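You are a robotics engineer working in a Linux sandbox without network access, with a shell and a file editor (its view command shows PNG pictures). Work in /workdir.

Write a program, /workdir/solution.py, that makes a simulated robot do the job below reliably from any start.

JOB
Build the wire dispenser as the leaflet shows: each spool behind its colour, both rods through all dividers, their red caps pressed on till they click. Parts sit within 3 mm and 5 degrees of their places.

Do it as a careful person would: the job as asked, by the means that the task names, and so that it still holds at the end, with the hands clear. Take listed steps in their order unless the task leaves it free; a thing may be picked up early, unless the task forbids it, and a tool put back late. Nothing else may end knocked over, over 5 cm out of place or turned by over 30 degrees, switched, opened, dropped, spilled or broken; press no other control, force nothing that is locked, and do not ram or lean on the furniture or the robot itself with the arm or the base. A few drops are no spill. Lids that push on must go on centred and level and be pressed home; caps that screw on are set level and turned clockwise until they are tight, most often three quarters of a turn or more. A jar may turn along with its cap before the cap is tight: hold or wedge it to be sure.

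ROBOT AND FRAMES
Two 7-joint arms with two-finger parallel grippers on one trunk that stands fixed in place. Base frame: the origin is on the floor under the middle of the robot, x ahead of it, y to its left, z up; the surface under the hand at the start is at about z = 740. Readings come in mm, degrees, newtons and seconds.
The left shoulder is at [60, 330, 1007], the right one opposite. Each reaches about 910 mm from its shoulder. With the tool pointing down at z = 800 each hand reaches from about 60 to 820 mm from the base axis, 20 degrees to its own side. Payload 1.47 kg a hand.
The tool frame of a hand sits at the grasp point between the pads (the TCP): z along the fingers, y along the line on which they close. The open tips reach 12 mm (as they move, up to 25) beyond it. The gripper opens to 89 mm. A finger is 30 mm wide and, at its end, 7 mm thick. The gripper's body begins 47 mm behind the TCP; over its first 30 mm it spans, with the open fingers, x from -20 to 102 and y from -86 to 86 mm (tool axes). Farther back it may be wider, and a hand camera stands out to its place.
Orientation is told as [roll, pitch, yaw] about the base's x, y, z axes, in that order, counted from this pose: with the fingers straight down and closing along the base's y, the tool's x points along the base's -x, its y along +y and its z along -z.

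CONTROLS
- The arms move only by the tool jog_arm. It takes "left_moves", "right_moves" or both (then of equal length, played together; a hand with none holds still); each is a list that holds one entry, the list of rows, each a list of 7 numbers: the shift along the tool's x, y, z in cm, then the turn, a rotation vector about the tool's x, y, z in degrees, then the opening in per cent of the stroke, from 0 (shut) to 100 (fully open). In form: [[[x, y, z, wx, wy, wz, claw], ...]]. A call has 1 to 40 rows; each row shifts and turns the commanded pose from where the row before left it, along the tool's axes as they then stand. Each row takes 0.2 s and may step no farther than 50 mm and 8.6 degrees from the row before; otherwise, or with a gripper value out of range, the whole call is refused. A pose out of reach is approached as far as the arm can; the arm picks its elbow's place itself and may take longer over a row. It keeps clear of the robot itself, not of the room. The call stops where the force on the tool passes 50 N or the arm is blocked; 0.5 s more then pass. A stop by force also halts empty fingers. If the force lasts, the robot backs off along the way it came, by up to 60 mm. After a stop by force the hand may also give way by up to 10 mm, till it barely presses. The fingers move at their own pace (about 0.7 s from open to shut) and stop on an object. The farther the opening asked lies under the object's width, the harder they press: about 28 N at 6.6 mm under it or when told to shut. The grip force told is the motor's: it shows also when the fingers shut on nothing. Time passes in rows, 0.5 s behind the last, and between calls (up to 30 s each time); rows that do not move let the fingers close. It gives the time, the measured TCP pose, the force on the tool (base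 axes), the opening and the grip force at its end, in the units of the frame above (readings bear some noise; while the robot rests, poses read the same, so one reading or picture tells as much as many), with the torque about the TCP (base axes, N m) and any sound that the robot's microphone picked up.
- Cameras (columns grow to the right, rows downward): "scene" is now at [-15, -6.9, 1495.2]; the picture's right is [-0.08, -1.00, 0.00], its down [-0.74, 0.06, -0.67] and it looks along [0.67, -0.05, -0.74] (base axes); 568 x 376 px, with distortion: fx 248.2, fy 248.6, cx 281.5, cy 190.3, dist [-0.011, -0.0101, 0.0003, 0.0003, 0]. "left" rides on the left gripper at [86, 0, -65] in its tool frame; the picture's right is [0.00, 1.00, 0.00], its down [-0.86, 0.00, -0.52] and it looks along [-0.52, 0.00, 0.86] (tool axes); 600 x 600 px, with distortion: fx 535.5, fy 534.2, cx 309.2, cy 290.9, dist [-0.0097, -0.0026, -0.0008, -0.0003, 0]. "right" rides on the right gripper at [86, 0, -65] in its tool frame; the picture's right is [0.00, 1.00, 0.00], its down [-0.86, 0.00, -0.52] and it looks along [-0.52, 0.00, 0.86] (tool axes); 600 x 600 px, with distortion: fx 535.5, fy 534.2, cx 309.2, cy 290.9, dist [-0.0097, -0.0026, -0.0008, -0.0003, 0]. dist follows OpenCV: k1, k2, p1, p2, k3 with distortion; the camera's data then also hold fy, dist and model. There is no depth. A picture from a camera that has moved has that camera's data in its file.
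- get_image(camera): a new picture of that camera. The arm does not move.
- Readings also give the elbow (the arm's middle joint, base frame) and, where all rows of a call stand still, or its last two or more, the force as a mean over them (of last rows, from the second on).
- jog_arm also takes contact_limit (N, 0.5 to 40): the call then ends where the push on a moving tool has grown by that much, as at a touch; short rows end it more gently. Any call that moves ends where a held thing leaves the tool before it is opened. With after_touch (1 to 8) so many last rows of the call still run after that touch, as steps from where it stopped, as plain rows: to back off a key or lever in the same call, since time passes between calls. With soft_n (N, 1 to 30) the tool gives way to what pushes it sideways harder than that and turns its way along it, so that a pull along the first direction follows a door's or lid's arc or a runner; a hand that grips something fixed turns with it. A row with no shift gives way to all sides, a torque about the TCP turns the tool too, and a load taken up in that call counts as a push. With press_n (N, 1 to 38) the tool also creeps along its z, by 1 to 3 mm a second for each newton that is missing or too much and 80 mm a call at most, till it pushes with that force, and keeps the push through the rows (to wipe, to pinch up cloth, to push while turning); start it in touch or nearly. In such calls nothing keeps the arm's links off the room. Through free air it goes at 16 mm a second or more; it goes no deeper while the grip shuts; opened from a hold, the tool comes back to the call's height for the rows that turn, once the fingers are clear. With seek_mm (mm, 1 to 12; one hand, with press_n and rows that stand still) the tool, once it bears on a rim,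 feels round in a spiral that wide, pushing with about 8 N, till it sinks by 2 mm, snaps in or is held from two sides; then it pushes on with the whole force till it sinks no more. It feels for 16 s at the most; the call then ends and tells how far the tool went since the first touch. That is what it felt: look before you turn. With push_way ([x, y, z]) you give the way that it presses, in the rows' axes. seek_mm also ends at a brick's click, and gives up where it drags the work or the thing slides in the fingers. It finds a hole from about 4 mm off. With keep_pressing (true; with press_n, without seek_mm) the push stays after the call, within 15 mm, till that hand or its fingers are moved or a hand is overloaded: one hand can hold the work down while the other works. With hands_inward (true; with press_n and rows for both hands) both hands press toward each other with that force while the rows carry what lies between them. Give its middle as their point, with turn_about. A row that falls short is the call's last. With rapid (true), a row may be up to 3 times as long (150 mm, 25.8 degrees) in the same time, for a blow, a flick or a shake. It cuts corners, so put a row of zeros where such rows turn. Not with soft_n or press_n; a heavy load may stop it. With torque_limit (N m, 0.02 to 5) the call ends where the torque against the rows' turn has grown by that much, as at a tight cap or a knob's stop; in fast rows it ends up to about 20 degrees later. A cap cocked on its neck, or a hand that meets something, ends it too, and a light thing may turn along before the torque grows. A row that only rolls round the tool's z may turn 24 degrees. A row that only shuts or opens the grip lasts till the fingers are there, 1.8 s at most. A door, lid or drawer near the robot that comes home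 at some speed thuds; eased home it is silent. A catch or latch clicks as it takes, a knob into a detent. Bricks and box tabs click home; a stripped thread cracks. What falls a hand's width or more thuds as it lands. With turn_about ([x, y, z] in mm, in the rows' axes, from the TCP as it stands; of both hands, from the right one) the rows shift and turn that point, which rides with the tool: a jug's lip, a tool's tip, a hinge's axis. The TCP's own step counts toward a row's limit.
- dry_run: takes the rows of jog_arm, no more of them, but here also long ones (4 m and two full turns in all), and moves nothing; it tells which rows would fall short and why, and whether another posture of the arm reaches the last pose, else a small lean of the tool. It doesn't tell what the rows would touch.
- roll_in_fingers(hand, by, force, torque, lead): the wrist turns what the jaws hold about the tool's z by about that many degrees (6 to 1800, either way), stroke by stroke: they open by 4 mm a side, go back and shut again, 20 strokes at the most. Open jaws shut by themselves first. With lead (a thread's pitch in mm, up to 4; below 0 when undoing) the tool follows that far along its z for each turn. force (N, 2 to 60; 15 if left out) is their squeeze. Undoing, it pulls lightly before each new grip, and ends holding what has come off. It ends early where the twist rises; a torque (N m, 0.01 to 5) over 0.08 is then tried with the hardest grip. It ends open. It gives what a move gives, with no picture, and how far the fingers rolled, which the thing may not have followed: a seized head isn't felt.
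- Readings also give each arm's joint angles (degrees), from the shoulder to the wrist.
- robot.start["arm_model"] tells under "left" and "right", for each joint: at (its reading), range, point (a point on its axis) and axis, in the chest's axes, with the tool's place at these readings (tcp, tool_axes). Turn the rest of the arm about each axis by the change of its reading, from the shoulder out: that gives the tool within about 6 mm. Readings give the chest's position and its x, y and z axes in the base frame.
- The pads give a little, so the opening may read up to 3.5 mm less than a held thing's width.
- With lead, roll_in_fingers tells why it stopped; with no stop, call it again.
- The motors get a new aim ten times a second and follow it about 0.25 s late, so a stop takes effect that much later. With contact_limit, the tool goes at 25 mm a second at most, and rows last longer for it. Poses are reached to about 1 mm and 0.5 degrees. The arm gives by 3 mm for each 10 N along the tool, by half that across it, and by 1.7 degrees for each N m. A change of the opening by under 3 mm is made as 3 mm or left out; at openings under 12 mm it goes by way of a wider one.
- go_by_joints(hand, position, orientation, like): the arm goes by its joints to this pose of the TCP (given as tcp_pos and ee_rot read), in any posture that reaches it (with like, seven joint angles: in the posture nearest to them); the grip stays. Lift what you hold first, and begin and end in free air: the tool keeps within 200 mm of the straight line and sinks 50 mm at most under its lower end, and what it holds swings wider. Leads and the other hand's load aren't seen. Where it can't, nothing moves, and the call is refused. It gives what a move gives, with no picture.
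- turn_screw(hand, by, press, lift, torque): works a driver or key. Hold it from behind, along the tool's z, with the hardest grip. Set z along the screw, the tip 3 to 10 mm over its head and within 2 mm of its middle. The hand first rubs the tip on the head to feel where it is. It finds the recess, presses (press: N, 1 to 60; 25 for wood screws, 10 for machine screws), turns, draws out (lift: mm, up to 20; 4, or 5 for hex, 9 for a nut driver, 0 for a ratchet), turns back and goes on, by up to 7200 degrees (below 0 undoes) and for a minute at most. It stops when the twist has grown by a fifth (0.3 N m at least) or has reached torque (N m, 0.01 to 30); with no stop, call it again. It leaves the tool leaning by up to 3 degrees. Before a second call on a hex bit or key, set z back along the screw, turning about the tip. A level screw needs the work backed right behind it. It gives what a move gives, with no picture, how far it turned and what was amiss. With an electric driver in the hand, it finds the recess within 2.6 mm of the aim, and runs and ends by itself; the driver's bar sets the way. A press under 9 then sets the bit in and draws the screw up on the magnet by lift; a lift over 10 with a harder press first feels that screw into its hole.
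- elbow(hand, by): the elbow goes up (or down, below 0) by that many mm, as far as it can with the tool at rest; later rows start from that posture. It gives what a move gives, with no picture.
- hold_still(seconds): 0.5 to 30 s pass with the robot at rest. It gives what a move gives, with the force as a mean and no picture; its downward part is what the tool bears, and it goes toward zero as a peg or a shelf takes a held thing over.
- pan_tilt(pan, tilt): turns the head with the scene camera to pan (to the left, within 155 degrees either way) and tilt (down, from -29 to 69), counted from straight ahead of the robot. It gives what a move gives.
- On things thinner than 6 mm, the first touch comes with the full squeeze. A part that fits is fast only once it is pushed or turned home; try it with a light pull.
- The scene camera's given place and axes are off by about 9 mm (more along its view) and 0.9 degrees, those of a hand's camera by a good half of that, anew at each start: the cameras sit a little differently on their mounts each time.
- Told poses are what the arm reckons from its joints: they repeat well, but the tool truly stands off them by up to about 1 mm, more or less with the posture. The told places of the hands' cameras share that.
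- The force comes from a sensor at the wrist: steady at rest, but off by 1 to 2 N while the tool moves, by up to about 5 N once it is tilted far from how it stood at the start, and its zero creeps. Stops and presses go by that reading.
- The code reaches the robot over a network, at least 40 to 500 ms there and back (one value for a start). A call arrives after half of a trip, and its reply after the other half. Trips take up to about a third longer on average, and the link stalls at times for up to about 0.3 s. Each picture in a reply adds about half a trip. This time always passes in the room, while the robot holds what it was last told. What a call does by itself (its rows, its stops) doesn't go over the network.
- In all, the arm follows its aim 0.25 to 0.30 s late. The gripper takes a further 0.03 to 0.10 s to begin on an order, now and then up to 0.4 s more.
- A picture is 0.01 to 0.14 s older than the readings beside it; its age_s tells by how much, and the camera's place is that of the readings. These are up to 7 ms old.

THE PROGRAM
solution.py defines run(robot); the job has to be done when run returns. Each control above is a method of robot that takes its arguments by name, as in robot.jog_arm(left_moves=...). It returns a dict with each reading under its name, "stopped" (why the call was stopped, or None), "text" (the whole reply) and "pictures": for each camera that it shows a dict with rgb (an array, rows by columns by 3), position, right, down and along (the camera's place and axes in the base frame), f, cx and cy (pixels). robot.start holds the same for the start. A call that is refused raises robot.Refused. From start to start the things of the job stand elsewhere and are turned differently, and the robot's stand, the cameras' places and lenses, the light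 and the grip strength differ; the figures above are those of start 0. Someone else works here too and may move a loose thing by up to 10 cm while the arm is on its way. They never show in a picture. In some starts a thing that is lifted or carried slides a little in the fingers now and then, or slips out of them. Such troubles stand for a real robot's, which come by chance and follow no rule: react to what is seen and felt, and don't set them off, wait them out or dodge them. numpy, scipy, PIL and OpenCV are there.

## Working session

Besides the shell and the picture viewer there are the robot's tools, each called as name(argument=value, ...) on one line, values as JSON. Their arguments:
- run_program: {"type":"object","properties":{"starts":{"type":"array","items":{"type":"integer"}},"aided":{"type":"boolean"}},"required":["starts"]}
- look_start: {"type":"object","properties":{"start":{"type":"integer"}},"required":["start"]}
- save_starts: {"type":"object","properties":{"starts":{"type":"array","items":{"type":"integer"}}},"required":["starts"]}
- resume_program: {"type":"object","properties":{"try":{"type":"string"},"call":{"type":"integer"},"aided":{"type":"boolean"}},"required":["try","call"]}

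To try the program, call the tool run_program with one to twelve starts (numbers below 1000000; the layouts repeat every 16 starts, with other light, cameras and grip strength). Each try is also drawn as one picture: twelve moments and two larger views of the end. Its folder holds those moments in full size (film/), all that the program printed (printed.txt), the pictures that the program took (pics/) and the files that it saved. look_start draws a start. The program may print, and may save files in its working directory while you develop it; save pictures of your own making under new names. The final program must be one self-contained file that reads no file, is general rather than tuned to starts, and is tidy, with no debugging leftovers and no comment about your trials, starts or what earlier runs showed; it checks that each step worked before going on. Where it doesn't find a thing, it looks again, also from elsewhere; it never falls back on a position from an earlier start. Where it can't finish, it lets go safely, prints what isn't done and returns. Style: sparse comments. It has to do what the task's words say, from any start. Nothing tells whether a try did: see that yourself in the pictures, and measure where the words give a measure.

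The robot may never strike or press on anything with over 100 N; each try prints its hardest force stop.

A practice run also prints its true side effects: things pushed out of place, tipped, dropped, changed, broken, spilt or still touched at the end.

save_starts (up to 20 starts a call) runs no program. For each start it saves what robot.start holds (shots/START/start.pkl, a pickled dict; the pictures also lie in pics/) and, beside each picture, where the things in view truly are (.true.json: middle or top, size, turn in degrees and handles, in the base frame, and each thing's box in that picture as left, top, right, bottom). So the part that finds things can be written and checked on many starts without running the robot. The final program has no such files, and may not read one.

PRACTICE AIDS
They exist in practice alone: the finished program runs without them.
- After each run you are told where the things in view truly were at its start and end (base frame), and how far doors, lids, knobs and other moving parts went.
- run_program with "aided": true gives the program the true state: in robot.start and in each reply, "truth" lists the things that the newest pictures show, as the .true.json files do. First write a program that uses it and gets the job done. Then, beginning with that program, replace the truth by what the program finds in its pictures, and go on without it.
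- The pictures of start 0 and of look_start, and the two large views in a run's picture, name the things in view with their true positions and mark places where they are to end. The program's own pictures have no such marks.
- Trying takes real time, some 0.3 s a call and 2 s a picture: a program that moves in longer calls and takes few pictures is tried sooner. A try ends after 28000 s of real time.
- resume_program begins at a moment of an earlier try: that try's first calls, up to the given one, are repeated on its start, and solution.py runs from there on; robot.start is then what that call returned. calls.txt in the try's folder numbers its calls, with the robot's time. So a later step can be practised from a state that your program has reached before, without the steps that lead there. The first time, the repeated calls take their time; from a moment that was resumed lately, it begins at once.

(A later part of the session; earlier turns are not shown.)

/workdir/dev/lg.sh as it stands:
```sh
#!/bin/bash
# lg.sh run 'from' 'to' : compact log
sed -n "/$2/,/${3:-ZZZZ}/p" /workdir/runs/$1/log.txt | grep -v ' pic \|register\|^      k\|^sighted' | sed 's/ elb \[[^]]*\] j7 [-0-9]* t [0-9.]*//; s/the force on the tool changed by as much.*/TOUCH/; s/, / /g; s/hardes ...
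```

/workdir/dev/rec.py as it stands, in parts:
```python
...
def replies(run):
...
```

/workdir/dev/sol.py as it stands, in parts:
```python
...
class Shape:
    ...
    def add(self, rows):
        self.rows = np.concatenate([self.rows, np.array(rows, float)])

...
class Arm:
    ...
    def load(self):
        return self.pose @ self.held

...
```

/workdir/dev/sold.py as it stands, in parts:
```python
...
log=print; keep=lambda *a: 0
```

```bash
cd /workdir && sed -n 455,492p runs/030_start60/calls.txt | tr '\n' ';' | sed 's/ jog_arm//g'; echo; ls runs/030_start60/pics | grep -E '^(4[5-9][0-9])_.*png' | tr '\n' ' '; echo; W=170 dev/lg.sh 031_start60 '== the rear rod' '== the front rod' | tail -32; grep -n "seated" runs/031_start60/log.txt | tail -6; cat src/30_view.py
```

```text
455 667.4 s;456 667.5 s get_image;457 669.6 s;458 671.0 s;459 671.1 s get_image;460 673.8 s;461 676.6 s;462 680.0 s;463 686.2 s;464 687.5 s;465 689.0 s;466 690.4 s;467 691.8 s;468 693.1 s;469 695.2 s;470 696.6 s;471 698.2 s;472 700.0 s;473 702.2 s;474 710.4 s;475 712.0 s;476 714.2 s;477 716.3 s;478 717.7 s go_by_joints;479 719.9 s;480 722.0 s;481 724.2 s;482 724.3 s get_image;483 726.0 s;484 726.1 s get_image;485 727.7 s;486 727.8 s get_image;487 729.8 s;488 729.9 s get_image;489 732.0 s;490 732.0 s get_image;491 734.1 s;492 735.3 s;
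453_left.png 455_left.png 456_right.png 458_left.png 459_right.png 469_right.png 471_right.png 473_right.png 476_right.png 478_right.png 488_left.png 491_right.png 492_left.png 496_left.png 
  #441 r [610.7 -356.6 835.9] [-0.2 0.1 89.9] F [0.1 0.2 -0.7] op 5.5 27.1 
   head [ 0.51  0.17  0.26 -0.2  -0.    0.02] 1.0
  #444 l [571.2 -158.0 970.3] [3.6 -15.0 -70.2] F [-0.4 0.4 0.3] op 88.8 0.1 
  elbow left 22 -> -20 4 [ 54.  38. -18.  68.  17.  61. 145.]
  #445 l [572.0 -158.0 971.2] [3.6 -15.0 -70.4] F [-0.7 -0.2 0.4] op 88.8 0.1 
  #446 l [571.7 -157.6 971.6] [3.3 -14.9 -70.4] F [-0.8 0.0 0.3] op 88.8 0.0 
  #447 l [554.3 -167.1 974.2] [0.2 -13.9 -54.7] F [0.0 0.1 0.2] op 88.8 0.1 
   held [-0.9  -0.02 -2.09  1.35  0.   -0.38] at [  22.2  -306.32   54.4     1.35    0.01   -0.2 ] [(0.97) (0.71)]
  #449 l [588.3 5.8 981.2] [0.1 -14.1 -90.0] F [-0.7 0.5 0.5] op 88.8 0.0 
  #450 r [610.7 -343.1 837.3] [0.0 1.1 89.9] F [-0.2 -0.1 -0.6] op 5.5 26.2 
   entry [  -0.76 -200.65    0.42]
  #451 r [610.9 -325.1 837.3] [0.1 1.4 89.9] F [0.1 0.1 0.4] op 5.5 27.2 
  #452 r [610.4 -245.3 837.7] [0.1 1.7 89.9] F [-0.1 0.0 -1.7] op 5.5 26.9 
   ended [  -1.22 -103.04    1.56]
  #453 r [610.4 -245.3 837.6] [0.1 1.7 89.9] F [-0.2 0.0 -0.3] op 16.8 0.0 
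  #454 r [610.9 -245.2 868.5] [0.1 1.7 89.9] F [-0.1 0.2 -0.2] op 16.8 0.0 
  #455 r [611.0 -244.9 870.5] [0.1 1.7 89.9] F [-0.3 0.2 -0.1] op 16.8 0.0 
  #456 r [610.8 -354.7 858.0] [-0.2 0.0 90.2] F [0.0 0.3 -0.3] op 0.0 23.1 
  #457 r [610.8 -354.8 835.9] [-0.2 0.0 90.1] F [-0.2 0.4 0.0] op 0.0 22.7 
  #458 r [610.3 -246.8 835.5] [-0.2 0.0 90.1] F [-0.1 0.1 -0.2] op 0.0 22.6 
  #459 r [611.2 -242.7 835.5] [0.3 -0.1 90.1] F [-0.1 0.1 -0.1] op 0.0 22.4 
  #460 r [611.3 -249.3 881.1] [0.2 -0.1 90.1] F [-0.3 0.2 -0.3] op 0.0 22.4 
  #461 l [518.1 141.7 1001.4] [0.0 1.7 -138.7] F [-0.3 -0.1 0.5] op 88.8 0.1 
  elbow left 46 -> -19 4 [  4.   3.  20. 108.  -3.  68.  66.]
  #462 l [519.4 142.7 1002.5] [-0.1 1.7 -138.5] F [-0.5 0.0 0.0] op 88.8 0.1 
  #463 l [519.1 142.7 1002.7] [-0.1 1.7 -138.5] F [0.1 -0.1 0.4] op 88.8 0.0 
  #464 l [460.3 259.8 1019.2] [0.1 15.0 180.0] F [-0.4 -0.1 -0.3] op 88.8 0.1 
  #465 r [600.8 -234.5 914.3] [0.2 11.4 138.6] F [-0.4 -0.1 -0.5] op 88.8 0.0 
  #466 r [592.9 -222.5 943.7] [0.0 21.2 179.6] F [-0.5 0.1 -1.1] op 88.8 0.1 
   seated [ 0.17  0.    0.07  0.   -0.   -0.01] 0.7
   bias 0.06065992342539813
== the front rod call 467
611:   seated [ 1.    0.87 -0.05  0.46  0.    0.11] 0.99
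663:   seated [ 0.83  0.44 -0.14 -0.05 -0.   -0.73] 0.89
726:   seated [ 0.17  0.    0.07  0.   -0.   -0.01] 0.7
786:   seated [-0.11 -0.99 -0.28  0.    0.    0.01] 0.7
877:   seated [-0.52  0.73  0.35  0.1   0.   -0.1 ] 1.0
960:   seated [-0.72 -0.21  0.03 -0.03  0.    0.15] 1.0

# ---------------------------------------------------------------- pictures

class View:
    """A picture with its camera's pose and the solids known to stand in it, all in one frame."""

    def __init__(self, picture, mount=np.eye(4), gains=np.ones(3), solids=()):
        u, _, vt = np.linalg.svd(np.array([picture[k] for k in ('right', 'down', 'along')], float).T)
        self.told = frame(picture['position'], u @ vt)
        self.pose = self.told @ mount
        self.focal = np.array([picture['f'], picture.get('fy', picture['f'])], float)
        self.centre = np.array([picture['cx'], picture['cy']], float)
        self.dist = np.array(picture.get('dist', np.zeros(5)), float)
        self.solids = list(solids)
        rgb = cv2.GaussianBlur(np.asarray(picture['rgb'], np.float32), (0, 0), 0.8) * np.float32(gains)
        self.rgb = rgb * np.float32(70.0 / max(rgb.mean(), 1.0))
        self.size = np.array(rgb.shape[1::-1])
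        self.hsv = cv2.cvtColor(cv2.GaussianBlur(self.rgb, (0, 0), 0.9), cv2.COLOR_RGB2HSV)
        # Highlights on steel leave the tint alone, so shiny parts are outlined in it.
        self.tint = 2.5 * (self.rgb - 0.92 * self.rgb.mean(2, keepdims=True))
        self.gradients = {}

    @property
    def eye(self):
        return self.pose[:3, 3]

    def move_by(self, T):
        self.pose = T @ self.pose
        self.solids = [(T @ pose, lo, hi) for pose, lo, hi in self.solids]

    def project(self, P):
        q = (np.asarray(P, float) - self.eye) @ self.pose[:3, :3]
        depth = np.maximum(q[..., 2], 1.0)
        x, y = np.clip(q[..., 0] / depth, -1.6, 1.6), np.clip(q[..., 1] / depth, -1.6, 1.6)
        k1, k2, p1, p2, k3 = self.dist
        r2 = x * x + y * y
        g = 1 + r2 * (k1 + r2 * (k2 + r2 * k3))
        bent = np.stack([x * g + 2 * p1 * x * y + p2 * (r2 + 2 * x * x),
                         y * g + p1 * (r2 + 2 * y * y) + 2 * p2 * x * y], -1)
        return bent * self.focal + self.centre

    def on_level(self, uv, z):
        K = np.array([[self.focal[0], 0, self.centre[0]], [0, self.focal[1], self.centre[1]], [0, 0, 1]])
        flat = cv2.undistortPoints(np.array(uv, float).reshape(-1, 1, 2), K, self.dist)[:, 0]
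        ray = np.c_[flat, np.ones(len(flat))] @ self.pose[:3, :3].T
        return self.eye + ray * ((z - self.eye[2]) / np.minimum(ray[:, 2], -0.05))[:, None]

    def inside(self, uv, margin=0):
        return ((uv >= margin) & (uv <= self.size - 1 - margin)).all(-1)

    def shows(self, P, solids=(), margin=4):
        return self.inside(self.project(P), margin) & ~hidden(self.eye, P, self.solids + list(solids))

    def colour_at(self, P):
        return sample(self.rgb, self.project(P))

    def slopes(self, blur, shiny):
        if (blur, shiny) not in self.gradients:
            soft = cv2.GaussianBlur(self.tint / 80 if shiny else np.log(self.rgb + 12), (0, 0), blur)
            self.gradients[blur, shiny] = [cv2.Sobel(soft, -1, *d) * blur / 8 for d in ((1, 0), (0, 1))]
        return self.gradients[blur, shiny]

    def plan(self, z, step):
        """The picture as a map of the level z: the points, their colours, and which of them are seen."""
        rim = self.on_level(np.array([(0, 0), (0, 1), (1, 0), (1, 1)]) * (self.size - 1), z)[:, :2]
        lo, hi = np.maximum(rim.min(0), self.eye[:2] - 450), np.minimum(rim.max(0), self.eye[:2] + 450)
        x, y = np.meshgrid(np.arange(lo[0], hi[0], step), np.arange(lo[1], hi[1], step))
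        P = np.stack([x, y, np.full_like(x, z)], -1)
        return P, self.colour_at(P), self.shows(P.reshape(-1, 3), margin=1).reshape(x.shape)


def sample(image, uv):
    uv = np.asarray(uv, np.float32)
    flat = uv.reshape(-1, 2)
    padded = np.resize(flat, (len(flat) // 1000 + 1, 1000, 2))
    out = cv2.remap(image, padded, None, cv2.INTER_LINEAR, borderMode=cv2.BORDER_REPLICATE)
    return out.reshape(-1, *image.shape[2:])[:len(flat)].reshape(*uv.shape[:-1], *image.shape[2:])


def visible_edges(shape, view, pose, solids):
    P, T = shape.seen_from(apply(inv(pose), view.eye))
    keep = view.shows(apply(pose, P), solids, margin=6)
    return P[keep], T[keep]


def find_edges(shape, view, pose, P, T, reach):
    """For each model point, the best colour step within reach pixels across its edge."""
    uv = view.project(apply(pose, P))
    along = unit(view.project(apply(pose, P + 0.3 * T)) - uv)
    across = np.c_[-along[:, 1], along[:, 0]]
    s = np.arange(-reach - 1, reach + 1.01, 0.5)
    grid = uv[:, None] + s[:, None] * across[:, None]
    image = view.tint if shape.shiny else view.rgb
    profile = np.mean([sample(image, grid + k * along[:, None]) for k in (-2, -1, 0, 1, 2)], 0)
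    step = np.linalg.norm(profile[:, 2:] - profile[:, :-2], axis=2)
    floor = 0.035 * np.linalg.norm(profile[:, 2:-2], axis=2) + (3.0 if shape.shiny else 1.5)
    a, b, c, s = step[:, :-2], step[:, 1:-1], step[:, 2:], s[2:-2]
    merit = np.where((b >= a) & (b >= c) & (b > floor), np.sqrt(b) * np.exp(-0.7 * (s / reach) ** 2), 0)
    i = np.arange(len(P)), merit.argmax(1)
    at = s[i[1]] + 0.25 * (a[i] - c[i]) / np.minimum(a[i] - 2 * b[i] + c[i], -1e-6)
    return uv + at[:, None] * across, across, merit[i] > 0, at


def misfit(view, pose, P, uv, across):
    return ((view.project(apply(pose, P)) - uv) * across).sum(1)


def match(shape, view, pose, solids, reach):
    P, T = visible_edges(shape, view, pose, solids)
    if not len(P):
        return P, np.zeros((0, 2)), np.zeros((0, 2))
    uv, across, found, _ = find_edges(shape, view, pose, P, T, reach)
    return P[found], uv[found], across[found]


def support(shape, views, pose, solids=()):
    """The share of the model's visible edge points that lie on an edge in the pictures."""
    hits = []
    for view in views:
        P, T = visible_edges(shape, view, pose, solids)
        if len(P):
            _, _, found, at = find_edges(shape, view, pose, P, T, 3)
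            hits += list(found & (np.abs(at) < (1.9 if shape.shiny else 1.3)))
    return np.sum(hits) / max(len(hits), 20)


def solve(residuals, x, prior, scale):
    """Gauss-Newton with Cauchy weights; prior is the spread allowed to each unknown."""
    for _ in range(4):
        r = residuals(x)
        J = np.stack([(residuals(x + 1e-3 * e) - r) / 1e-3 for e in np.eye(len(x))], 1)
        w = 1 / (1 + (r / scale) ** 2) / max(scale, 1.0) ** 2 if scale else np.ones(len(r))
        x = x - np.linalg.solve(J.T @ (J * w[:, None]) + np.diag(prior ** -2.0), J.T @ (w * r) + x / prior ** 2)
    return x


def fit(shape, views, pose, prior, solids=(), reaches=(8, 5, 3, 2)):
    x, prior = np.zeros(6), np.array(prior, float)
    for reach in reaches:
        pairs = [(view, match(shape, view, pose @ nudge(x), solids, reach)) for view in views]

        def residuals(x):
            at = pose @ nudge(x)
            return np.concatenate([misfit(view, at, *m) for view, m in pairs])

        x = solve(residuals, x, prior, max(0.6, reach / 4))
    pose = pose @ nudge(x)
    return pose, support(shape, views, pose, solids)


def edge_strength(gx, gy, c, s, floor):
    """From -1 to 1: how plainly the slopes gx, gy show an edge that runs along (c, s)."""
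    across, along = np.linalg.norm(gy * c - gx * s, axis=-1), np.linalg.norm(gx * c + gy * s, axis=-1)
    return (across - along) / (across + along + floor)


def outline_score(shape, view, trials, P, T, blur):
    gx, gy = view.slopes(blur, shape.shiny)
    uv, ahead = (view.project(np.einsum('nij,mj->nmi', trials[:, :3, :3], Q) + trials[:, None, :3, 3])
                 for Q in (P, P + T))
    along = unit(ahead - uv)
    strength = edge_strength(sample(gx, uv), sample(gy, uv), along[..., :1], along[..., 1:], 0.12)
    return (view.inside(uv) * strength).mean(1)


def vote(shape, views, pose, trials, solids=(), blur=2.0):
    """How well the outline lies on edges at each of the trial poses near pose."""
    total = np.zeros(len(trials))
    for view in views:
        P, T = visible_edges(shape, view, pose, solids)
        if len(P) >= 8:
            pick = np.linspace(0, len(P) - 1, min(len(P), 110)).astype(int)
            total += outline_score(shape, view, trials, P[pick], T[pick], blur)
    return total


def search(shape, views, pose, spans, prior, solids=(), keep=4):
    """Tries a grid of offsets about pose and fits the best few; each of the six spans is (reach, step) or FIXED."""
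    axes = [np.arange(-span, span + 1e-6, step) if span else [0.0] for span, step in spans]
    grid = np.array(list(itertools.product(*axes)))
    trials = jolted(pose, grid)
    score, steps, fits = vote(shape, views, pose, trials, solids), np.array([s for _, s in spans]), []
    for _ in range(keep):
        best = score.argmax()
        fits.append(fit(shape, views, trials[best], prior, solids, (6, 4, 3, 2)))
        score[(np.abs(grid - grid[best]) < 1.5 * steps + 1e-6).all(1)] = -np.inf
    return max(fits, key=lambda f: f[1])
```

```bash
cd /workdir && cat src/20_shapes.py | sed -n 1,199p
```

```text
# ---------------------------------------------------------------- edge models of the parts

class Shape:
    """Edge points with their tangents and the normals of the two faces that meet there."""

    def __init__(self, boxes, shiny=False):
        self.boxes, self.shiny = boxes, shiny
        self.rows, self.tubes = np.zeros((0, 4, 3)), []
        lo, hi = np.min(boxes, (0, 1)), np.max(boxes, (0, 1))
        self.middle, self.radius = (lo + hi) / 2, max(hi - lo) / 2

    def line(self, a, b, n1, n2, gap=4.0):
        a, b = np.array(a, float), np.array(b, float)
        length = np.linalg.norm(b - a)
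        count = max(3, int(length / gap))
        end = min(2.0, 0.3 * length) / length
        self.add([(a + (b - a) * t, unit(b - a), n1, n2) for t in np.linspace(end, 1 - end, count)])

    def outline(self, corners, normal, side=1.0, gap=4.0):
        corners = np.array(corners, float)
        for a, b in zip(corners, np.roll(corners, -1, 0)):
            wall = unit(np.cross(b - a, normal)) * side if side else normal
            self.line(a, b, normal, wall, gap)

    def rim(self, centre, radius, facing, side=1.0, count=32):
        face = np.array([0.0, facing, 0.0])
        for a in np.arange(count) * 2 * np.pi / count:
            out = np.array([np.cos(a), 0.0, np.sin(a)])
            self.add([(centre + radius * out, (-out[2], 0, out[0]), face, out * side if side else face)])

    def tube(self, radius, y0, y1, gap=4.0):
        self.tubes += [(radius, y) for y in np.linspace(y0, y1, max(2, int(abs(y1 - y0) / gap)))]

    def add(self, rows):
        self.rows = np.concatenate([self.rows, np.array(rows, float)])

    def seen_from(self, eye):
        P, T, N1, N2 = self.rows.transpose(1, 0, 2)
        sight = unit(eye - P)
        a, b = (sight * N1).sum(1), (sight * N2).sum(1)
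        # A crease beside a face seen at a grazing angle blurs into that face's far edge.
        keep = (np.maximum(a, b) > 0.12) & ~((np.minimum(a, b) > 0.0) & (np.minimum(a, b) < 0.15))
        P, T = P[keep], T[keep]
        if self.tubes:
            radius, y = np.array(self.tubes).T
            spread = np.arccos(np.minimum(radius / max(np.hypot(eye[0], eye[2]), 1e-6), 1.0))
            for way in (-1, 1):
                a = np.arctan2(eye[2], eye[0]) + way * spread
                P = np.vstack([P, np.c_[radius * np.cos(a), y, radius * np.sin(a)]])
                T = np.vstack([T, np.tile([0.0, 1.0, 0.0], (len(y), 1))])
        return P, T

    def lowest(self, pose):
        return apply(pose, self.rows[:, 0])[:, 2].min()

    def solid(self, pose, grow=1.0):
        return [(pose, np.array(lo) - grow, np.array(hi) + grow) for lo, hi in self.boxes]


class Group:
    """Several parts as one model; those that are not outlined only hide the others."""
    shiny = False

    def __init__(self, parts, outlined):
        self.parts, self.outlined = parts, outlined

    def seen_from(self, eye):
        points, tangents = [], []
        for i, (shape, pose) in enumerate(self.parts):
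            if shape in self.outlined:
                P, T = shape.seen_from(apply(inv(pose), eye))
                P = apply(pose, P)
                keep = ~hidden(eye, P, solids_of(self.parts[:i] + self.parts[i + 1:]))
                points.append(P[keep])
                tangents.append(T[keep] @ pose[:3, :3].T)
        return np.vstack(points), np.vstack(tangents)


def solids_of(parts, within=np.eye(4)):
    return [solid for shape, pose in parts for solid in shape.solid(within @ pose)]


def rectangle(x0, x1, y0, y1):
    return [(x0, y0, 0), (x1, y0, 0), (x1, y1, 0), (x0, y1, 0)]


def base_shape():
    """Origin in the middle of the top; the colour tags lie along the -x edge."""
    s, up = Shape([((-58, -108, -BASE_H), (58, 108, 0))]), (0, 0, 1)
    s.outline(rectangle(-57.85, 57.85, -107.6, 107.6), up, 0, 5.0)
    for y in SLOTS:
        s.outline(rectangle(-42.45, 42.45, y - 4.42, y + 4.42), up, 0, 8.0)
    for y in BAYS:
        s.line((-46, y - 12, 0.2), (-46, y + 12, 0.2), up, up)
        for side in (-12, 12):
            s.line((-58, y + side, 0.2), (-46, y + side, 0.2), up, up)
    return s


def divider_shape():
    """Origin in the middle of the foot; y runs through the sheet."""
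    s = Shape([((-42, -4, 0), (42, 4, DIVIDER_H))])
    half = [(41.9, 0), (41.9, 75.8), (35, 82), (9, 82), (4.5, 74), (4.5, 40)]
    ring = half + [(-x, z) for x, z in half[::-1]]
    for facing in (-1, 1):
        s.outline([(x, 3.95 * facing, z) for x, z in ring], (0, facing, 0), -facing, 3.0)
        for x in (-HOLE_X, HOLE_X):
            s.rim(np.array([x, 4.0 * facing, DIVIDER_H - 11]), 3.8, facing, 0, 12)
    ring = np.array([(x, 0, z) for x, z in ring], float)
    walls = unit(np.cross(np.roll(ring, -1, 0) - ring, (0, -1, 0)))
    for i, corner in enumerate(ring):
        s.line(corner - (0, 4, 0), corner + (0, 4, 0), walls[i - 1], walls[i], 2.0)
    return s


def spool_shape():
    """Origin in the middle; y is the axis."""
    s = Shape([((-25, -12.5, -25), (25, 12.5, 25))])
    for facing in (-1, 1):
        s.rim(np.array([0, 12.5 * facing, 0]), 25.0, facing, count=56)
        s.rim(np.array([0, 12.5 * facing, 0]), 17.5, facing, 0, 24)
        s.tube(25.0, 10.8 * facing, 11.8 * facing)
        s.tube(4.0, 15.3 * facing, 16.3 * facing)
    s.tube(22.3, -7, 7, 2.5)
    return s


def rod_shape():
    """Origin at the head's shoulder; y runs to the tip."""
    s = Shape([((-3, 0, -3), (3, SHAFT, 3)), ((-8, -HEAD, -8), (8, 0, 8))], shiny=True)
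    s.tube(3.0, 3, SHAFT - 4, 3.0)
    s.tube(8.0, -HEAD + 2, -2, 2.0)
    s.rim(np.zeros(3), 8.0, 1, count=24)
    s.rim(np.array([0, -HEAD, 0]), 7.6, -1, count=24)
    s.rim(np.array([0, SHAFT, 0]), 1.4, 1, count=8)
    return s


def head_shape(y, radius, facing):
    """A rod's head with one of its two rims."""
    s = Shape([((-8, -HEAD, -8), (8, 0, 8))])
    s.tube(8.0, -HEAD + 2, -2, 1.5)
    s.rim(np.array([0, y, 0]), radius, facing, count=40)
    return s


def cap_shape():
    """Origin in the middle; the bore opens toward -y."""
    s = Shape([((-8, -CAP_L / 2, -8), (8, CAP_L / 2, 8))])
    s.tube(7.95, -7, 6.5, 1.5)
    s.rim(np.array([0, -CAP_L / 2, 0]), 7.9, -1, count=36)
    s.rim(np.array([0, CAP_L / 2 - 0.3, 0]), 7.5, 1, count=36)
    s.rim(np.array([0, -CAP_L / 2, 0]), 3.3, -1, 0, 16)
    return s


BASE, DIVIDER, SPOOL, ROD, CAP = base_shape(), divider_shape(), spool_shape(), rod_shape(), cap_shape()
ROD_HEAD, ROD_SHOULDER = head_shape(-HEAD, 7.6, -1), head_shape(0, 8.0, 1)


def hand_solid(pose, opening):
    o, tip = opening / 2, tip_reach(opening)
    boxes = [((-35, -90, -160), (35, 90, -40))]
    for lo, hi in (((-16, o - 0.5, tip - 20), (16, o + 8.5, tip + 1)), ((-17, o - 0.5, -45), (17, o + 24, tip - 17))):
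        boxes += [(lo, hi), ((lo[0], -hi[1], lo[2]), (hi[0], -lo[1], hi[2]))]
    return [(pose, np.array(lo, float), np.array(hi, float)) for lo, hi in boxes]


def hand_points(opening):
    """Points all through a hand, its camera and its wrist, in the tool's frame."""
    o, tip, points = opening / 2, tip_reach(opening), []
    for lo, hi, gap in (((-15, o, tip - 14), (15, o + 7, tip), 7), ((-16, o + 2, -45), (16, o + 22, tip - 18), 9),
                        ((-20, 0, -80), (20, 86, -47), 10), ((20, 0, -100), (102, 36, -47), 10),
                        ((-42, 0, -330), (42, 42, -82), 14)):
        points += itertools.product(*(np.linspace(a, b, int((b - a) / gap) + 2) for a, b in zip(lo, hi)))
    return np.vstack([points, np.multiply(points, (1, -1, 1))])


def within(P, solids, grow):
    out = np.zeros(len(P), bool)
    for pose, lo, hi in solids:
        Q = apply(inv(pose), P)
        out |= ((Q > lo - grow) & (Q < hi + grow)).all(1)
    return out


def hidden(eye, P, solids):
    out = np.zeros(len(P), bool)
    for pose, lo, hi in solids:
        back = inv(pose)
        start = apply(back, eye)
        way = apply(back, P) - start
        way[np.abs(way) < 1e-9] = 1e-9
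        a, b = (lo - start) / way, (hi - start) / way
        enter, leave = np.minimum(a, b).max(1), np.maximum(a, b).min(1)
        out |= (enter < leave) & (enter < 1) & (leave > 0)
    return out
```

```bash
cd /workdir && python3 - <<'E'
import cv2,numpy as np,json
ims=[]
for n in ('469_right','471_right','473_right'):
    im=cv2.imread(f'runs/030_start60/pics/{n}.png'); ims.append(im); print(n,json.load(open(f'runs/030_start60/pics/{n}.json'))['position'])
import glob
cv2.imwrite('dev/t.png',np.hstack([(255*(i/255.)**0.7).astype('uint8') for i in ims]))
E
sed -n 720,728p runs/031_start60/log.txt | cut -c1-200; ls runs/031_start60/k*seated* | tail -4
```

```text
469_right [725.4, -188.1, 974.0]
471_right [604.5, -185.0, 1020.5]
473_right [521.6, -409.6, 1158.8]
  #463 l [519.1, 142.7, 1002.7] [-0.1, 1.7, -138.5] F [0.1, -0.1, 0.4] op 88.8 0.0 elb [126, 308, 1296] j7 65 t 699.1 
  #464 l [460.3, 259.8, 1019.2] [0.1, 15.0, 180.0] F [-0.4, -0.1, -0.3] op 88.8 0.1 elb [-17, 331, 1294] j7 10 t 701.3 
  #465 r [600.8, -234.5, 914.3] [0.2, 11.4, 138.6] F [-0.4, -0.1, -0.5] op 88.8 0.0 elb [176, -300, 1278] j7 61 t 703.3 
  #466 r [592.9, -222.5, 943.7] [0.0, 21.2, 179.6] F [-0.5, 0.1, -1.1] op 88.8 0.1 elb [126, -316, 1296] j7 19 t 705.5 
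  #467 pic 123 right
   register [ 0.24  0.57 -1.37 -0.02 -0.02  0.15] 0.72
   seated [ 0.17  0.    0.07  0.   -0.   -0.01] 0.7
      k048
   bias 0.06065992342539813
runs/031_start60/k048_seated.jpg
runs/031_start60/k052_seated.jpg
runs/031_start60/k056_seated.jpg
runs/031_start60/k060_seated.jpg
```

View /workdir/dev/t.png

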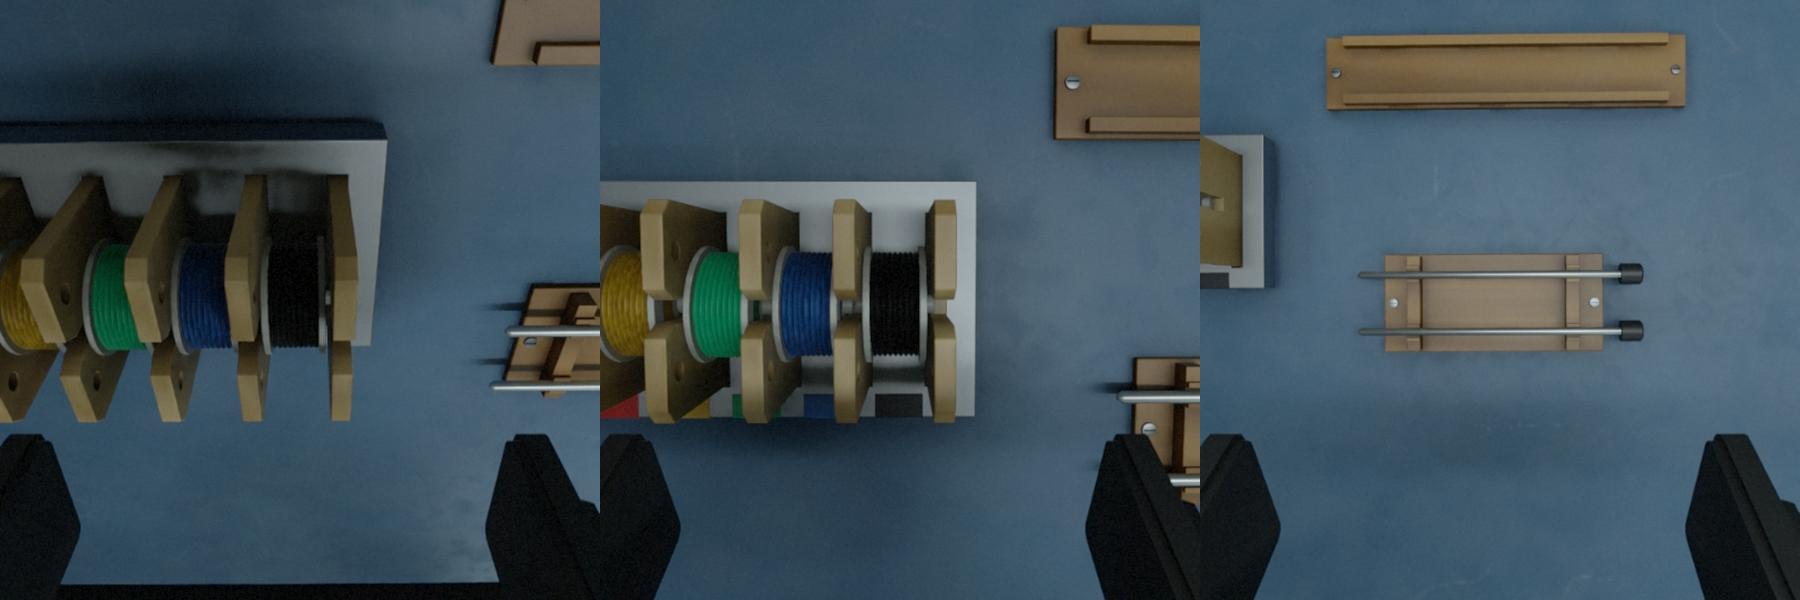

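```bash
cd /workdir && python3 - <<'E'
import cv2,numpy as np,json,glob,re
P=sorted([p for p in glob.glob('runs/030_start60/pics/*.png') if not p.split('/')[-1].startswith('000')],key=lambda p:int(p.split('/')[-1].split('_')[0]))
C=[int(l.split()[0]) for l in open('runs/030_start60/calls.txt') if 'get_image' in l]
print(len(P),len(C))
m=dict(zip(C,P))
for c in C:
    if 420<c<520: print(c,m[c].split('/')[-1],json.load(open(m[c][:-3]+'json'))['position'])
cv2.imwrite('dev/t.png',np.hstack([(255*(cv2.imread(m[c])/255.)**0.7).astype('uint8') for c in (482,484,486)]))
E
```

```text
244 244
422 471_right.png [604.5, -185.0, 1020.5]
424 473_right.png [521.6, -409.6, 1158.8]
427 476_right.png [474.3, -463.6, 968.6]
429 478_right.png [541.8, -511.4, 887.1]
438 488_left.png [674.2, -36.8, 992.0]
441 491_right.png [611.6, -442.5, 900.7]
442 492_left.png [674.3, -36.9, 992.0]
446 496_left.png [496.5, -85.7, 1016.5]
454 504_right.png [611.6, -438.5, 905.8]
456 506_left.png [497.6, -84.8, 1016.0]
459 509_left.png [674.4, -37.2, 992.9]
482 534_right.png [650.1, -222.1, 1033.8]
484 536_right.png [650.5, -272.0, 1033.7]
486 538_right.png [650.4, -321.5, 1033.8]
488 540_right.png [611.1, -224.3, 1138.9]
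490 542_right.png [533.0, -61.4, 1093.0]
493 545_right.png [579.7, -379.3, 1104.4]
495 547_right.png [520.7, -408.3, 1159.4]
498 550_right.png [430.0, -464.6, 967.9]
500 552_right.png [497.9, -511.3, 886.0]
509 562_left.png [673.2, -34.4, 992.6]
512 565_right.png [610.7, -441.9, 898.8]
513 566_left.png [673.2, -34.0, 992.6]
516 569_left.png [497.1, -83.5, 1016.5]
```

View /workdir/dev/t.png

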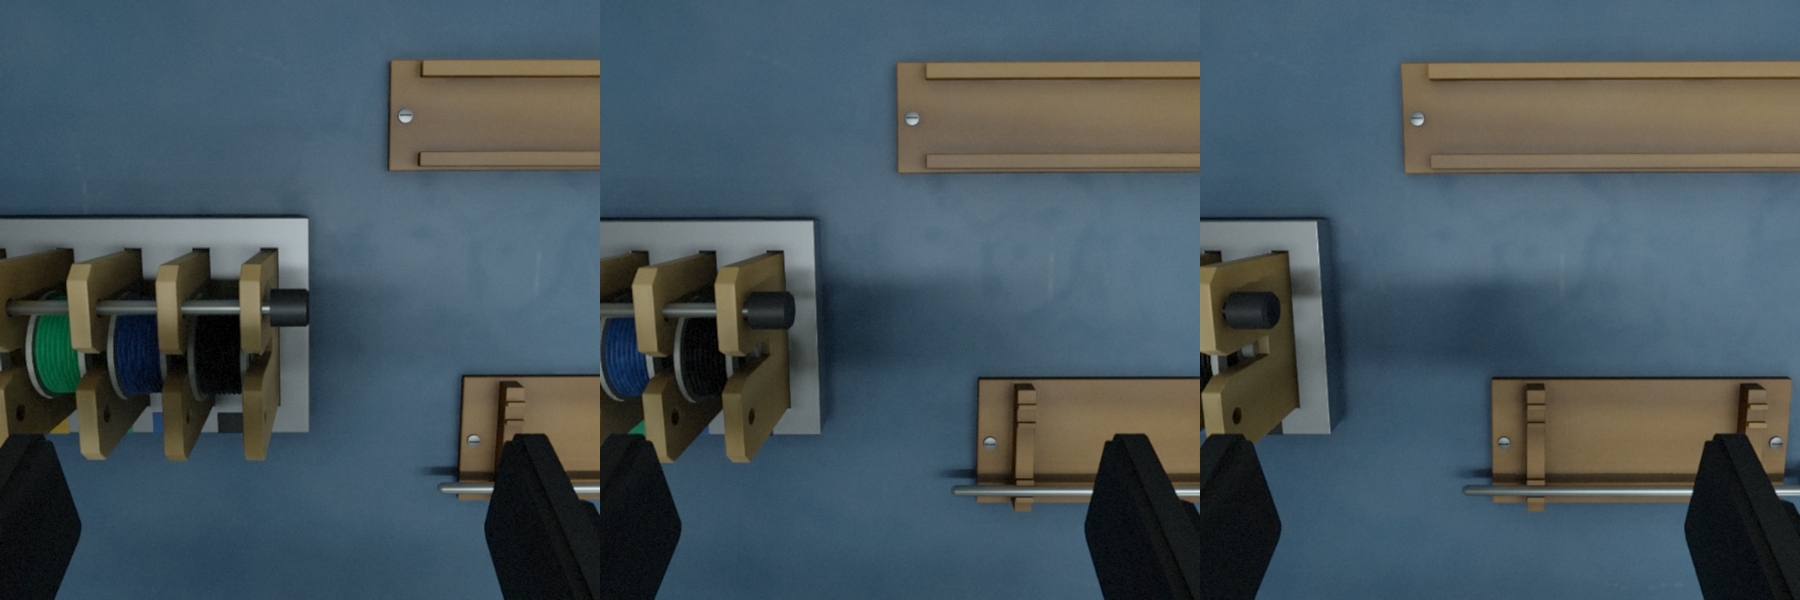

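View /workdir/runs/031_start60/k048_seated.jpg

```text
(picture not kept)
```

```bash
cd /workdir && cat > dev/margins.py <<'E'
import sys,re,glob,collections,numpy as np
D=collections.defaultdict(list)
for run in sys.argv[1:]:
  for f in sorted(glob.glob(f'/workdir/runs/{run}_*/log.txt')):
    kind='prep'; tag=f.split('/')[-2]
    for l in open(f):
        if l.startswith('=='):
            kind='cap' if 'cap' in l else 'rod' if 'rod' in l else 'spool' if 'spool' in l else 'div'
        w=l.split()
        if not w: continue
        if w[0] in('seated','register','near','head'): D[kind,w[0]].append((float(w[-1]),tag))
        if w[0]=='hover': D[kind,'hover'].append((min(map(float,re.findall(r'[\d.]+',l[l.rindex('['):]))),tag))
        if w[0]=='held': D[kind,'held'].append((np.mean(list(map(float,re.findall(r'[\d.]+',l[l.rindex('['):])))),tag))
for k in sorted(D):
    v=sorted(D[k]); print(k,len(v),'med %.2f'%v[len(v)//2][0],[(round(float(a),2),b[:3]+b[9:]) for a,b in v[:6]])
E
python3 dev/margins.py 029 031; ls shots | tr '\n' ' '; python3 - <<'E'
import pickle,glob
S={}
for f in sorted(glob.glob('/workdir/runs/*/replies.pkl')):
    try: r=pickle.load(open(f,'rb'))[2]
    except Exception: continue
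    if r.get('time_s',1)==0: S[int(f.split('start')[1].split('/')[0])]=r
for f in glob.glob('/workdir/shots/*/start.pkl'): S[int(f.split('/')[-2])]=pickle.load(open(f,'rb'))
print(len(S))
import numpy as np
for k in sorted(S):
    r=S[k]
    if k<16 or k>47: print(k,*[ (np.round(r[h+'_tcp_pos']).astype(int).tolist(),np.round(r[h+'_joint angles']).astype(int).tolist()[:5],int(r[h+'_elbow'][1])) for h in('left','right')])
E
```

```text
('cap', 'held') 52 med 0.80 [(0.69, '03160'), (0.7, '02938'), (0.7, '02946'), (0.72, '02941'), (0.72, '02946'), (0.73, '02943')]
('cap', 'hover') 26 med 0.93 [(0.87, '03160'), (0.9, '02944'), (0.91, '02938'), (0.91, '02941'), (0.91, '02942'), (0.91, '02943')]
('cap', 'near') 26 med 0.96 [(0.87, '03160'), (0.9, '02944'), (0.9, '02946'), (0.93, '02938'), (0.93, '02941'), (0.93, '02943')]
('cap', 'register') 156 med 0.89 [(0.72, '02940'), (0.72, '02940'), (0.73, '02949'), (0.75, '02947'), (0.76, '02947'), (0.76, '02947')]
('cap', 'seated') 26 med 1.00 [(0.94, '02948'), (0.96, '02945'), (0.98, '02938'), (0.98, '02938'), (0.98, '02940'), (0.98, '02941')]
('div', 'held') 154 med 0.78 [(0.64, '02943'), (0.66, '02944'), (0.67, '02943'), (0.67, '03160'), (0.69, '02944'), (0.69, '03160')]
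('div', 'hover') 78 med 0.81 [(0.65, '02942'), (0.65, '02944'), (0.71, '02947'), (0.73, '02947'), (0.74, '02939'), (0.74, '02939')]
('div', 'near') 78 med 0.83 [(0.75, '02938'), (0.76, '02942'), (0.77, '03160'), (0.79, '02938'), (0.79, '02938'), (0.79, '02939')]
('div', 'register') 542 med 0.91 [(0.65, '02940'), (0.66, '02938'), (0.66, '02943'), (0.66, '02944'), (0.66, '02945'), (0.66, '02946')]
('div', 'seated') 78 med 0.82 [(0.76, '02943'), (0.78, '02939'), (0.78, '02946'), (0.78, '02948'), (0.78, '02949'), (0.78, '03160')]
('prep', 'register') 13 med 0.96 [(0.96, '02938'), (0.96, '02939'), (0.96, '02941'), (0.96, '02942'), (0.96, '02943'), (0.96, '02948')]
('rod', 'head') 26 med 1.00 [(1.0, '02938'), (1.0, '02938'), (1.0, '02939'), (1.0, '02939'), (1.0, '02940'), (1.0, '02940')]
('rod', 'held') 26 med 0.91 [(0.81, '02942'), (0.81, '02948'), (0.84, '03160'), (0.84, '03160'), (0.85, '02946'), (0.85, '02946')]
('rod', 'hover') 26 med 0.79 [(0.65, '02945'), (0.66, '02938'), (0.72, '02946'), (0.73, '02949'), (0.74, '02944'), (0.74, '02946')]
('rod', 'near') 26 med 0.83 [(0.72, '02946'), (0.74, '02938'), (0.78, '02941'), (0.79, '02947'), (0.8, '02940'), (0.8, '02940')]
('rod', 'register') 104 med 0.76 [(0.65, '02938'), (0.65, '02947'), (0.65, '02947'), (0.65, '02947'), (0.65, '02948'), (0.66, '02938')]
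('rod', 'seated') 26 med 0.97 [(0.7, '03160'), (0.7, '03160'), (0.88, '02945'), (0.88, '02949'), (0.91, '02939'), (0.91, '02948')]
('spool', 'held') 132 med 0.85 [(0.68, '02938'), (0.74, '02943'), (0.75, '02939'), (0.75, '03160'), (0.76, '02943'), (0.76, '02944')]
('spool', 'hover') 65 med 0.94 [(0.82, '02948'), (0.86, '02939'), (0.86, '02941'), (0.88, '02939'), (0.88, '02943'), (0.88, '02946')]
('spool', 'near') 66 med 0.96 [(0.46, '02942'), (0.86, '02941'), (0.89, '02941'), (0.91, '02939'), (0.91, '02943'), (0.91, '02946')]
('spool', 'register') 459 med 0.81 [(0.65, '02942'), (0.65, '02948'), (0.65, '03160'), (0.66, '02938'), (0.66, '02941'), (0.66, '02944')]
('spool', 'seated') 65 med 0.98 [(0.85, '02940'), (0.88, '02941'), (0.89, '03160'), (0.91, '02939'), (0.91, '02947'), (0.92, '02942')]
0 1 10 11 12 13 14 15 2 3 4 5 6 7 8 9 52
0 ([386, 66, 1083], [40, -12, -1, 110, 0], 335) ([580, -312, 997], [115, -45, -88, 98, -45], -494)
1 ([440, 144, 1056], [42, -11, -14, 114, -3], 345) ([387, -254, 1059], [74, -43, -42, 126, -27], -503)
2 ([438, 150, 1036], [40, -12, -13, 118, -3], 347) ([409, -217, 1056], [78, -35, -46, 123, -24], -473)
3 ([446, 124, 999], [51, -8, -22, 120, -3], 336) ([330, -626, 1036], [-45, -15, -2, 121, 0], -312)
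4 ([277, 528, 1080], [-47, -36, 3, 130, 2], 233) ([539, -269, 1006], [-74, 23, 92, 108, -24], -424)
5 ([277, 528, 1032], [-49, -37, 5, 139, 3], 224) ([350, -606, 1032], [-37, -15, -6, 122, -2], -318)
6 ([276, 529, 1057], [-48, -37, 4, 134, 2], 229) ([435, -158, 1067], [86, -23, -50, 114, -18], -414)
7 ([451, 102, 1033], [28, -5, 3, 112, 0], 316) ([565, -269, 1000], [117, -40, -88, 101, -40], -471)
8 ([479, 104, 982], [24, 1, 5, 114, 0], 302) ([410, -214, 1022], [78, -35, -48, 128, -26], -473)
9 ([455, 84, 1042], [29, -3, 3, 108, 0], 309) ([389, -250, 1091], [76, -41, -41, 120, -26], -496)
10 ([449, 114, 1037], [32, -7, -3, 113, 0], 322) ([445, -320, 1027], [66, -33, -52, 124, -26], -466)
11 ([454, 89, 1005], [28, -3, 4, 114, 0], 309) ([392, -246, 1090], [76, -40, -42, 120, -26], -493)
12 ([449, 113, 1006], [32, -6, -3, 117, 0], 321) ([370, -327, 1092], [64, -48, -39, 124, -28], -518)
13 ([277, 528, 1028], [-49, -37, 5, 139, 3], 225) ([583, -301, 1003], [117, -44, -89, 97, -44], -484)
14 ([277, 528, 1038], [-49, -37, 5, 138, 3], 226) ([435, -158, 1070], [86, -22, -50, 113, -17], -413)
15 ([277, 528, 1049], [-48, -37, 4, 136, 3], 228) ([351, -606, 1086], [-40, -15, -3, 113, -1], -316)
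48 ([456, 82, 1009], [29, -2, 4, 112, 0], 307) ([422, -270, 1010], [85, -48, -56, 128, -38], -531)
49 ([449, 110, 1044], [27, -6, 2, 111, 0], 319) ([417, -276, 1044], [86, -50, -53, 124, -37], -535)
55 ([564, 234, 986], [122, -40, -91, 102, -40], 461) ([561, -274, 998], [114, -36, -89, 103, -37], -467)
60 ([462, 31, 1000], [25, 5, 12, 106, -1], 287) ([479, -393, 1023], [-60, -16, 46, 119, 12], -273)
```

save_starts(starts=[900,901,902,903,904,905,906,907,908,909,910,911,912,913,914,915,916,917,918,919])

```text
shots/900: start.pkl, pics/000_scene.true.json, pics/000_right.true.json, pics/000_left.true.json
shots/901: start.pkl, pics/000_scene.true.json, pics/000_right.true.json, pics/000_left.true.json
shots/902: start.pkl, pics/000_scene.true.json, pics/000_right.true.json, pics/000_left.true.json
shots/903: start.pkl, pics/000_scene.true.json, pics/000_right.true.json, pics/000_left.true.json
shots/904: start.pkl, pics/000_scene.true.json, pics/000_right.true.json, pics/000_left.true.json
shots/905: start.pkl, pics/000_scene.true.json, pics/000_right.true.json, pics/000_left.true.json
shots/906: start.pkl, pics/000_scene.true.json, pics/000_right.true.json, pics/000_left.true.json
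shots/907: start.pkl, pics/000_scene.true.json, pics/000_right.true.json, pics/000_left.true.json
shots/908: start.pkl, pics/000_scene.true.json, pics/000_right.true.json, pics/000_left.true.json
shots/909: start.pkl, pics/000_scene.true.json, pics/000_right.true.json, pics/000_left.true.json
shots/910: start.pkl, pics/000_scene.true.json, pics/000_right.true.json, pics/000_left.true.json
shots/911: start.pkl, pics/000_scene.true.json, pics/000_right.true.json, pics/000_left.true.json
shots/912: start.pkl, pics/000_scene.true.json, pics/000_right.true.json, pics/000_left.true.json
shots/913: start.pkl, pics/000_scene.true.json, pics/000_right.true.json, pics/000_left.true.json
shots/914: start.pkl, pics/000_scene.true.json, pics/000_right.true.json, pics/000_left.true.json
shots/915: start.pkl, pics/000_scene.true.json, pics/000_right.true.json, pics/000_left.true.json
shots/916: start.pkl, pics/000_scene.true.json, pics/000_right.true.json, pics/000_left.true.json
shots/917: start.pkl, pics/000_scene.true.json, pics/000_right.true.json, pics/000_left.true.json
shots/918: start.pkl, pics/000_scene.true.json, pics/000_right.true.json, pics/000_left.true.json
shots/919: start.pkl, pics/000_scene.true.json, pics/000_right.true.json, pics/000_left.true.json
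```

```bash
cd /workdir && python3 - <<'E'
import pickle,glob,numpy as np
S={}
for f in sorted(glob.glob('/workdir/runs/*/replies.pkl')):
    try: r=pickle.load(open(f,'rb'))[2]
    except Exception: continue
    if r.get('time_s',1)==0: S[int(f.split('start')[1].split('/')[0])]=r
for h in ('left','right'):
    print(h,S[55]['arm_model'][h]['range'])
    seen=set()
    for k in sorted(S):
        r=S[k]; j=np.array(r[h+'_joint angles']); key=tuple(np.round(j[:3]/25).astype(int))
        if key not in seen: seen.add(key); print(k,np.round(r[h+'_tcp_pos']).astype(int).tolist(),j.round().astype(int).tolist(),np.round(r[h+'_elbow']).astype(int).tolist(),r[h+'_ee_rot'])
E
grep -h "leant" runs/*/log.txt | wc -l; grep -l "leant" runs/*/log.txt | tr '\n' ' '
```

```text
left [[-175.0, 175.0], [-116.0, 118.0], [-175.0, 175.0], [-3.0, 181.0], [-175.0, 175.0], [-95.0, 178.0], [-175.0, 175.0]]
0 [386, 66, 1083] [40, -12, -1, 110, 0, 81, -141] [55, 335, 1305] [0.0, 0.0, 0.0]
2 [438, 150, 1036] [40, -12, -13, 118, -3, 74, -152] [59, 347, 1304] [0.0, 0.0, -0.1]
4 [277, 528, 1080] [-47, -36, 3, 130, 2, 86, 135] [-26, 233, 1275] [0.0, 0.0, 0.0]
7 [451, 102, 1033] [28, -5, 3, 112, 0, 73, -150] [82, 316, 1303] [0.0, 0.0, 0.0]
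16 [377, 105, 1077] [44, -18, -7, 116, -2, 81, -143] [37, 361, 1302] [0.0, 0.0, 0.1]
17 [376, 108, 1090] [60, -19, -21, 114, -7, 83, -139] [52, 382, 1300] [0.0, 0.1, 0.0]
27 [461, 40, 993] [24, 4, 13, 108, -1, 68, -143] [121, 291, 1296] [0.0, 0.1, 0.0]
43 [506, 79, 998] [6, 8, 25, 104, -3, 70, -148] [143, 299, 1291] [-0.1, 0.0, 0.0]
55 [564, 234, 986] [122, -40, -91, 102, -40, 80, -141] [204, 461, 1232] [0.0, 0.0, 0.0]
right [[-175.0, 175.0], [-116.0, 118.0], [-175.0, 175.0], [-3.0, 181.0], [-175.0, 175.0], [-95.0, 178.0], [-175.0, 175.0]]
0 [580, -312, 997] [115, -45, -88, 98, -45, 86, -147] [195, -494, 1216] [0.0, -0.1, 0.0]
2 [409, -217, 1056] [78, -35, -46, 123, -24, 84, -139] [69, -473, 1268] [0.0, 0.0, 0.1]
3 [330, -626, 1036] [-45, -15, -2, 121, 0, 74, 133] [40, -312, 1303] [0.0, 0.0, 0.0]
4 [539, -269, 1006] [-74, 23, 92, 108, -24, 74, -154] [142, -424, 1277] [0.0, 0.0, 0.0]
11 [392, -246, 1090] [76, -40, -42, 120, -26, 92, -139] [55, -493, 1256] [0.0, 0.0, 0.0]
16 [452, -244, 1018] [93, -42, -61, 121, -36, 83, -136] [115, -505, 1242] [0.1, 0.0, 0.0]
18 [502, -270, 1000] [78, -14, -65, 117, -14, 70, -161] [96, -389, 1296] [0.0, 0.0, 0.0]
23 [466, -254, 1006] [92, -38, -64, 121, -35, 80, -140] [112, -493, 1250] [0.0, -0.1, 0.0]
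24 [305, -646, 1085] [-30, -16, -19, 113, -5, 82, 132] [23, -328, 1302] [0.0, 0.1, 0.1]
26 [403, -298, 1042] [62, -39, -42, 128, -25, 83, -150] [20, -482, 1260] [-0.1, 0.0, 0.0]
27 [469, -359, 1024] [-59, -21, 48, 121, 16, 74, 162] [57, -248, 1293] [0.0, 0.0, 0.0]
31 [350, -606, 1025] [-36, -15, -6, 123, -2, 72, 138] [36, -319, 1303] [0.0, 0.0, 0.0]
32 [493, -355, 1021] [-81, -26, 66, 116, 24, 76, 156] [90, -214, 1279] [0.0, 0.0, 0.0]
34 [305, -646, 1091] [-8, -19, -37, 112, -11, 84, 138] [-1, -353, 1297] [0.1, 0.0, 0.0]
36 [512, -759, 996] [-41, 31, -4, 70, 2, 79, 135] [206, -461, 1231] [0.0, 0.0, 0.0]
44 [510, -402, 998] [-70, -8, 58, 116, 7, 68, 166] [98, -304, 1301] [-0.1, 0.0, 0.0]
55 [561, -274, 998] [114, -36, -89, 103, -37, 80, -147] [179, -467, 1243] [0.0, -0.1, 0.0]
19
runs/008_start0/log.txt runs/009_start11/log.txt runs/025_start27/log.txt runs/031_start55/log.txt 
```

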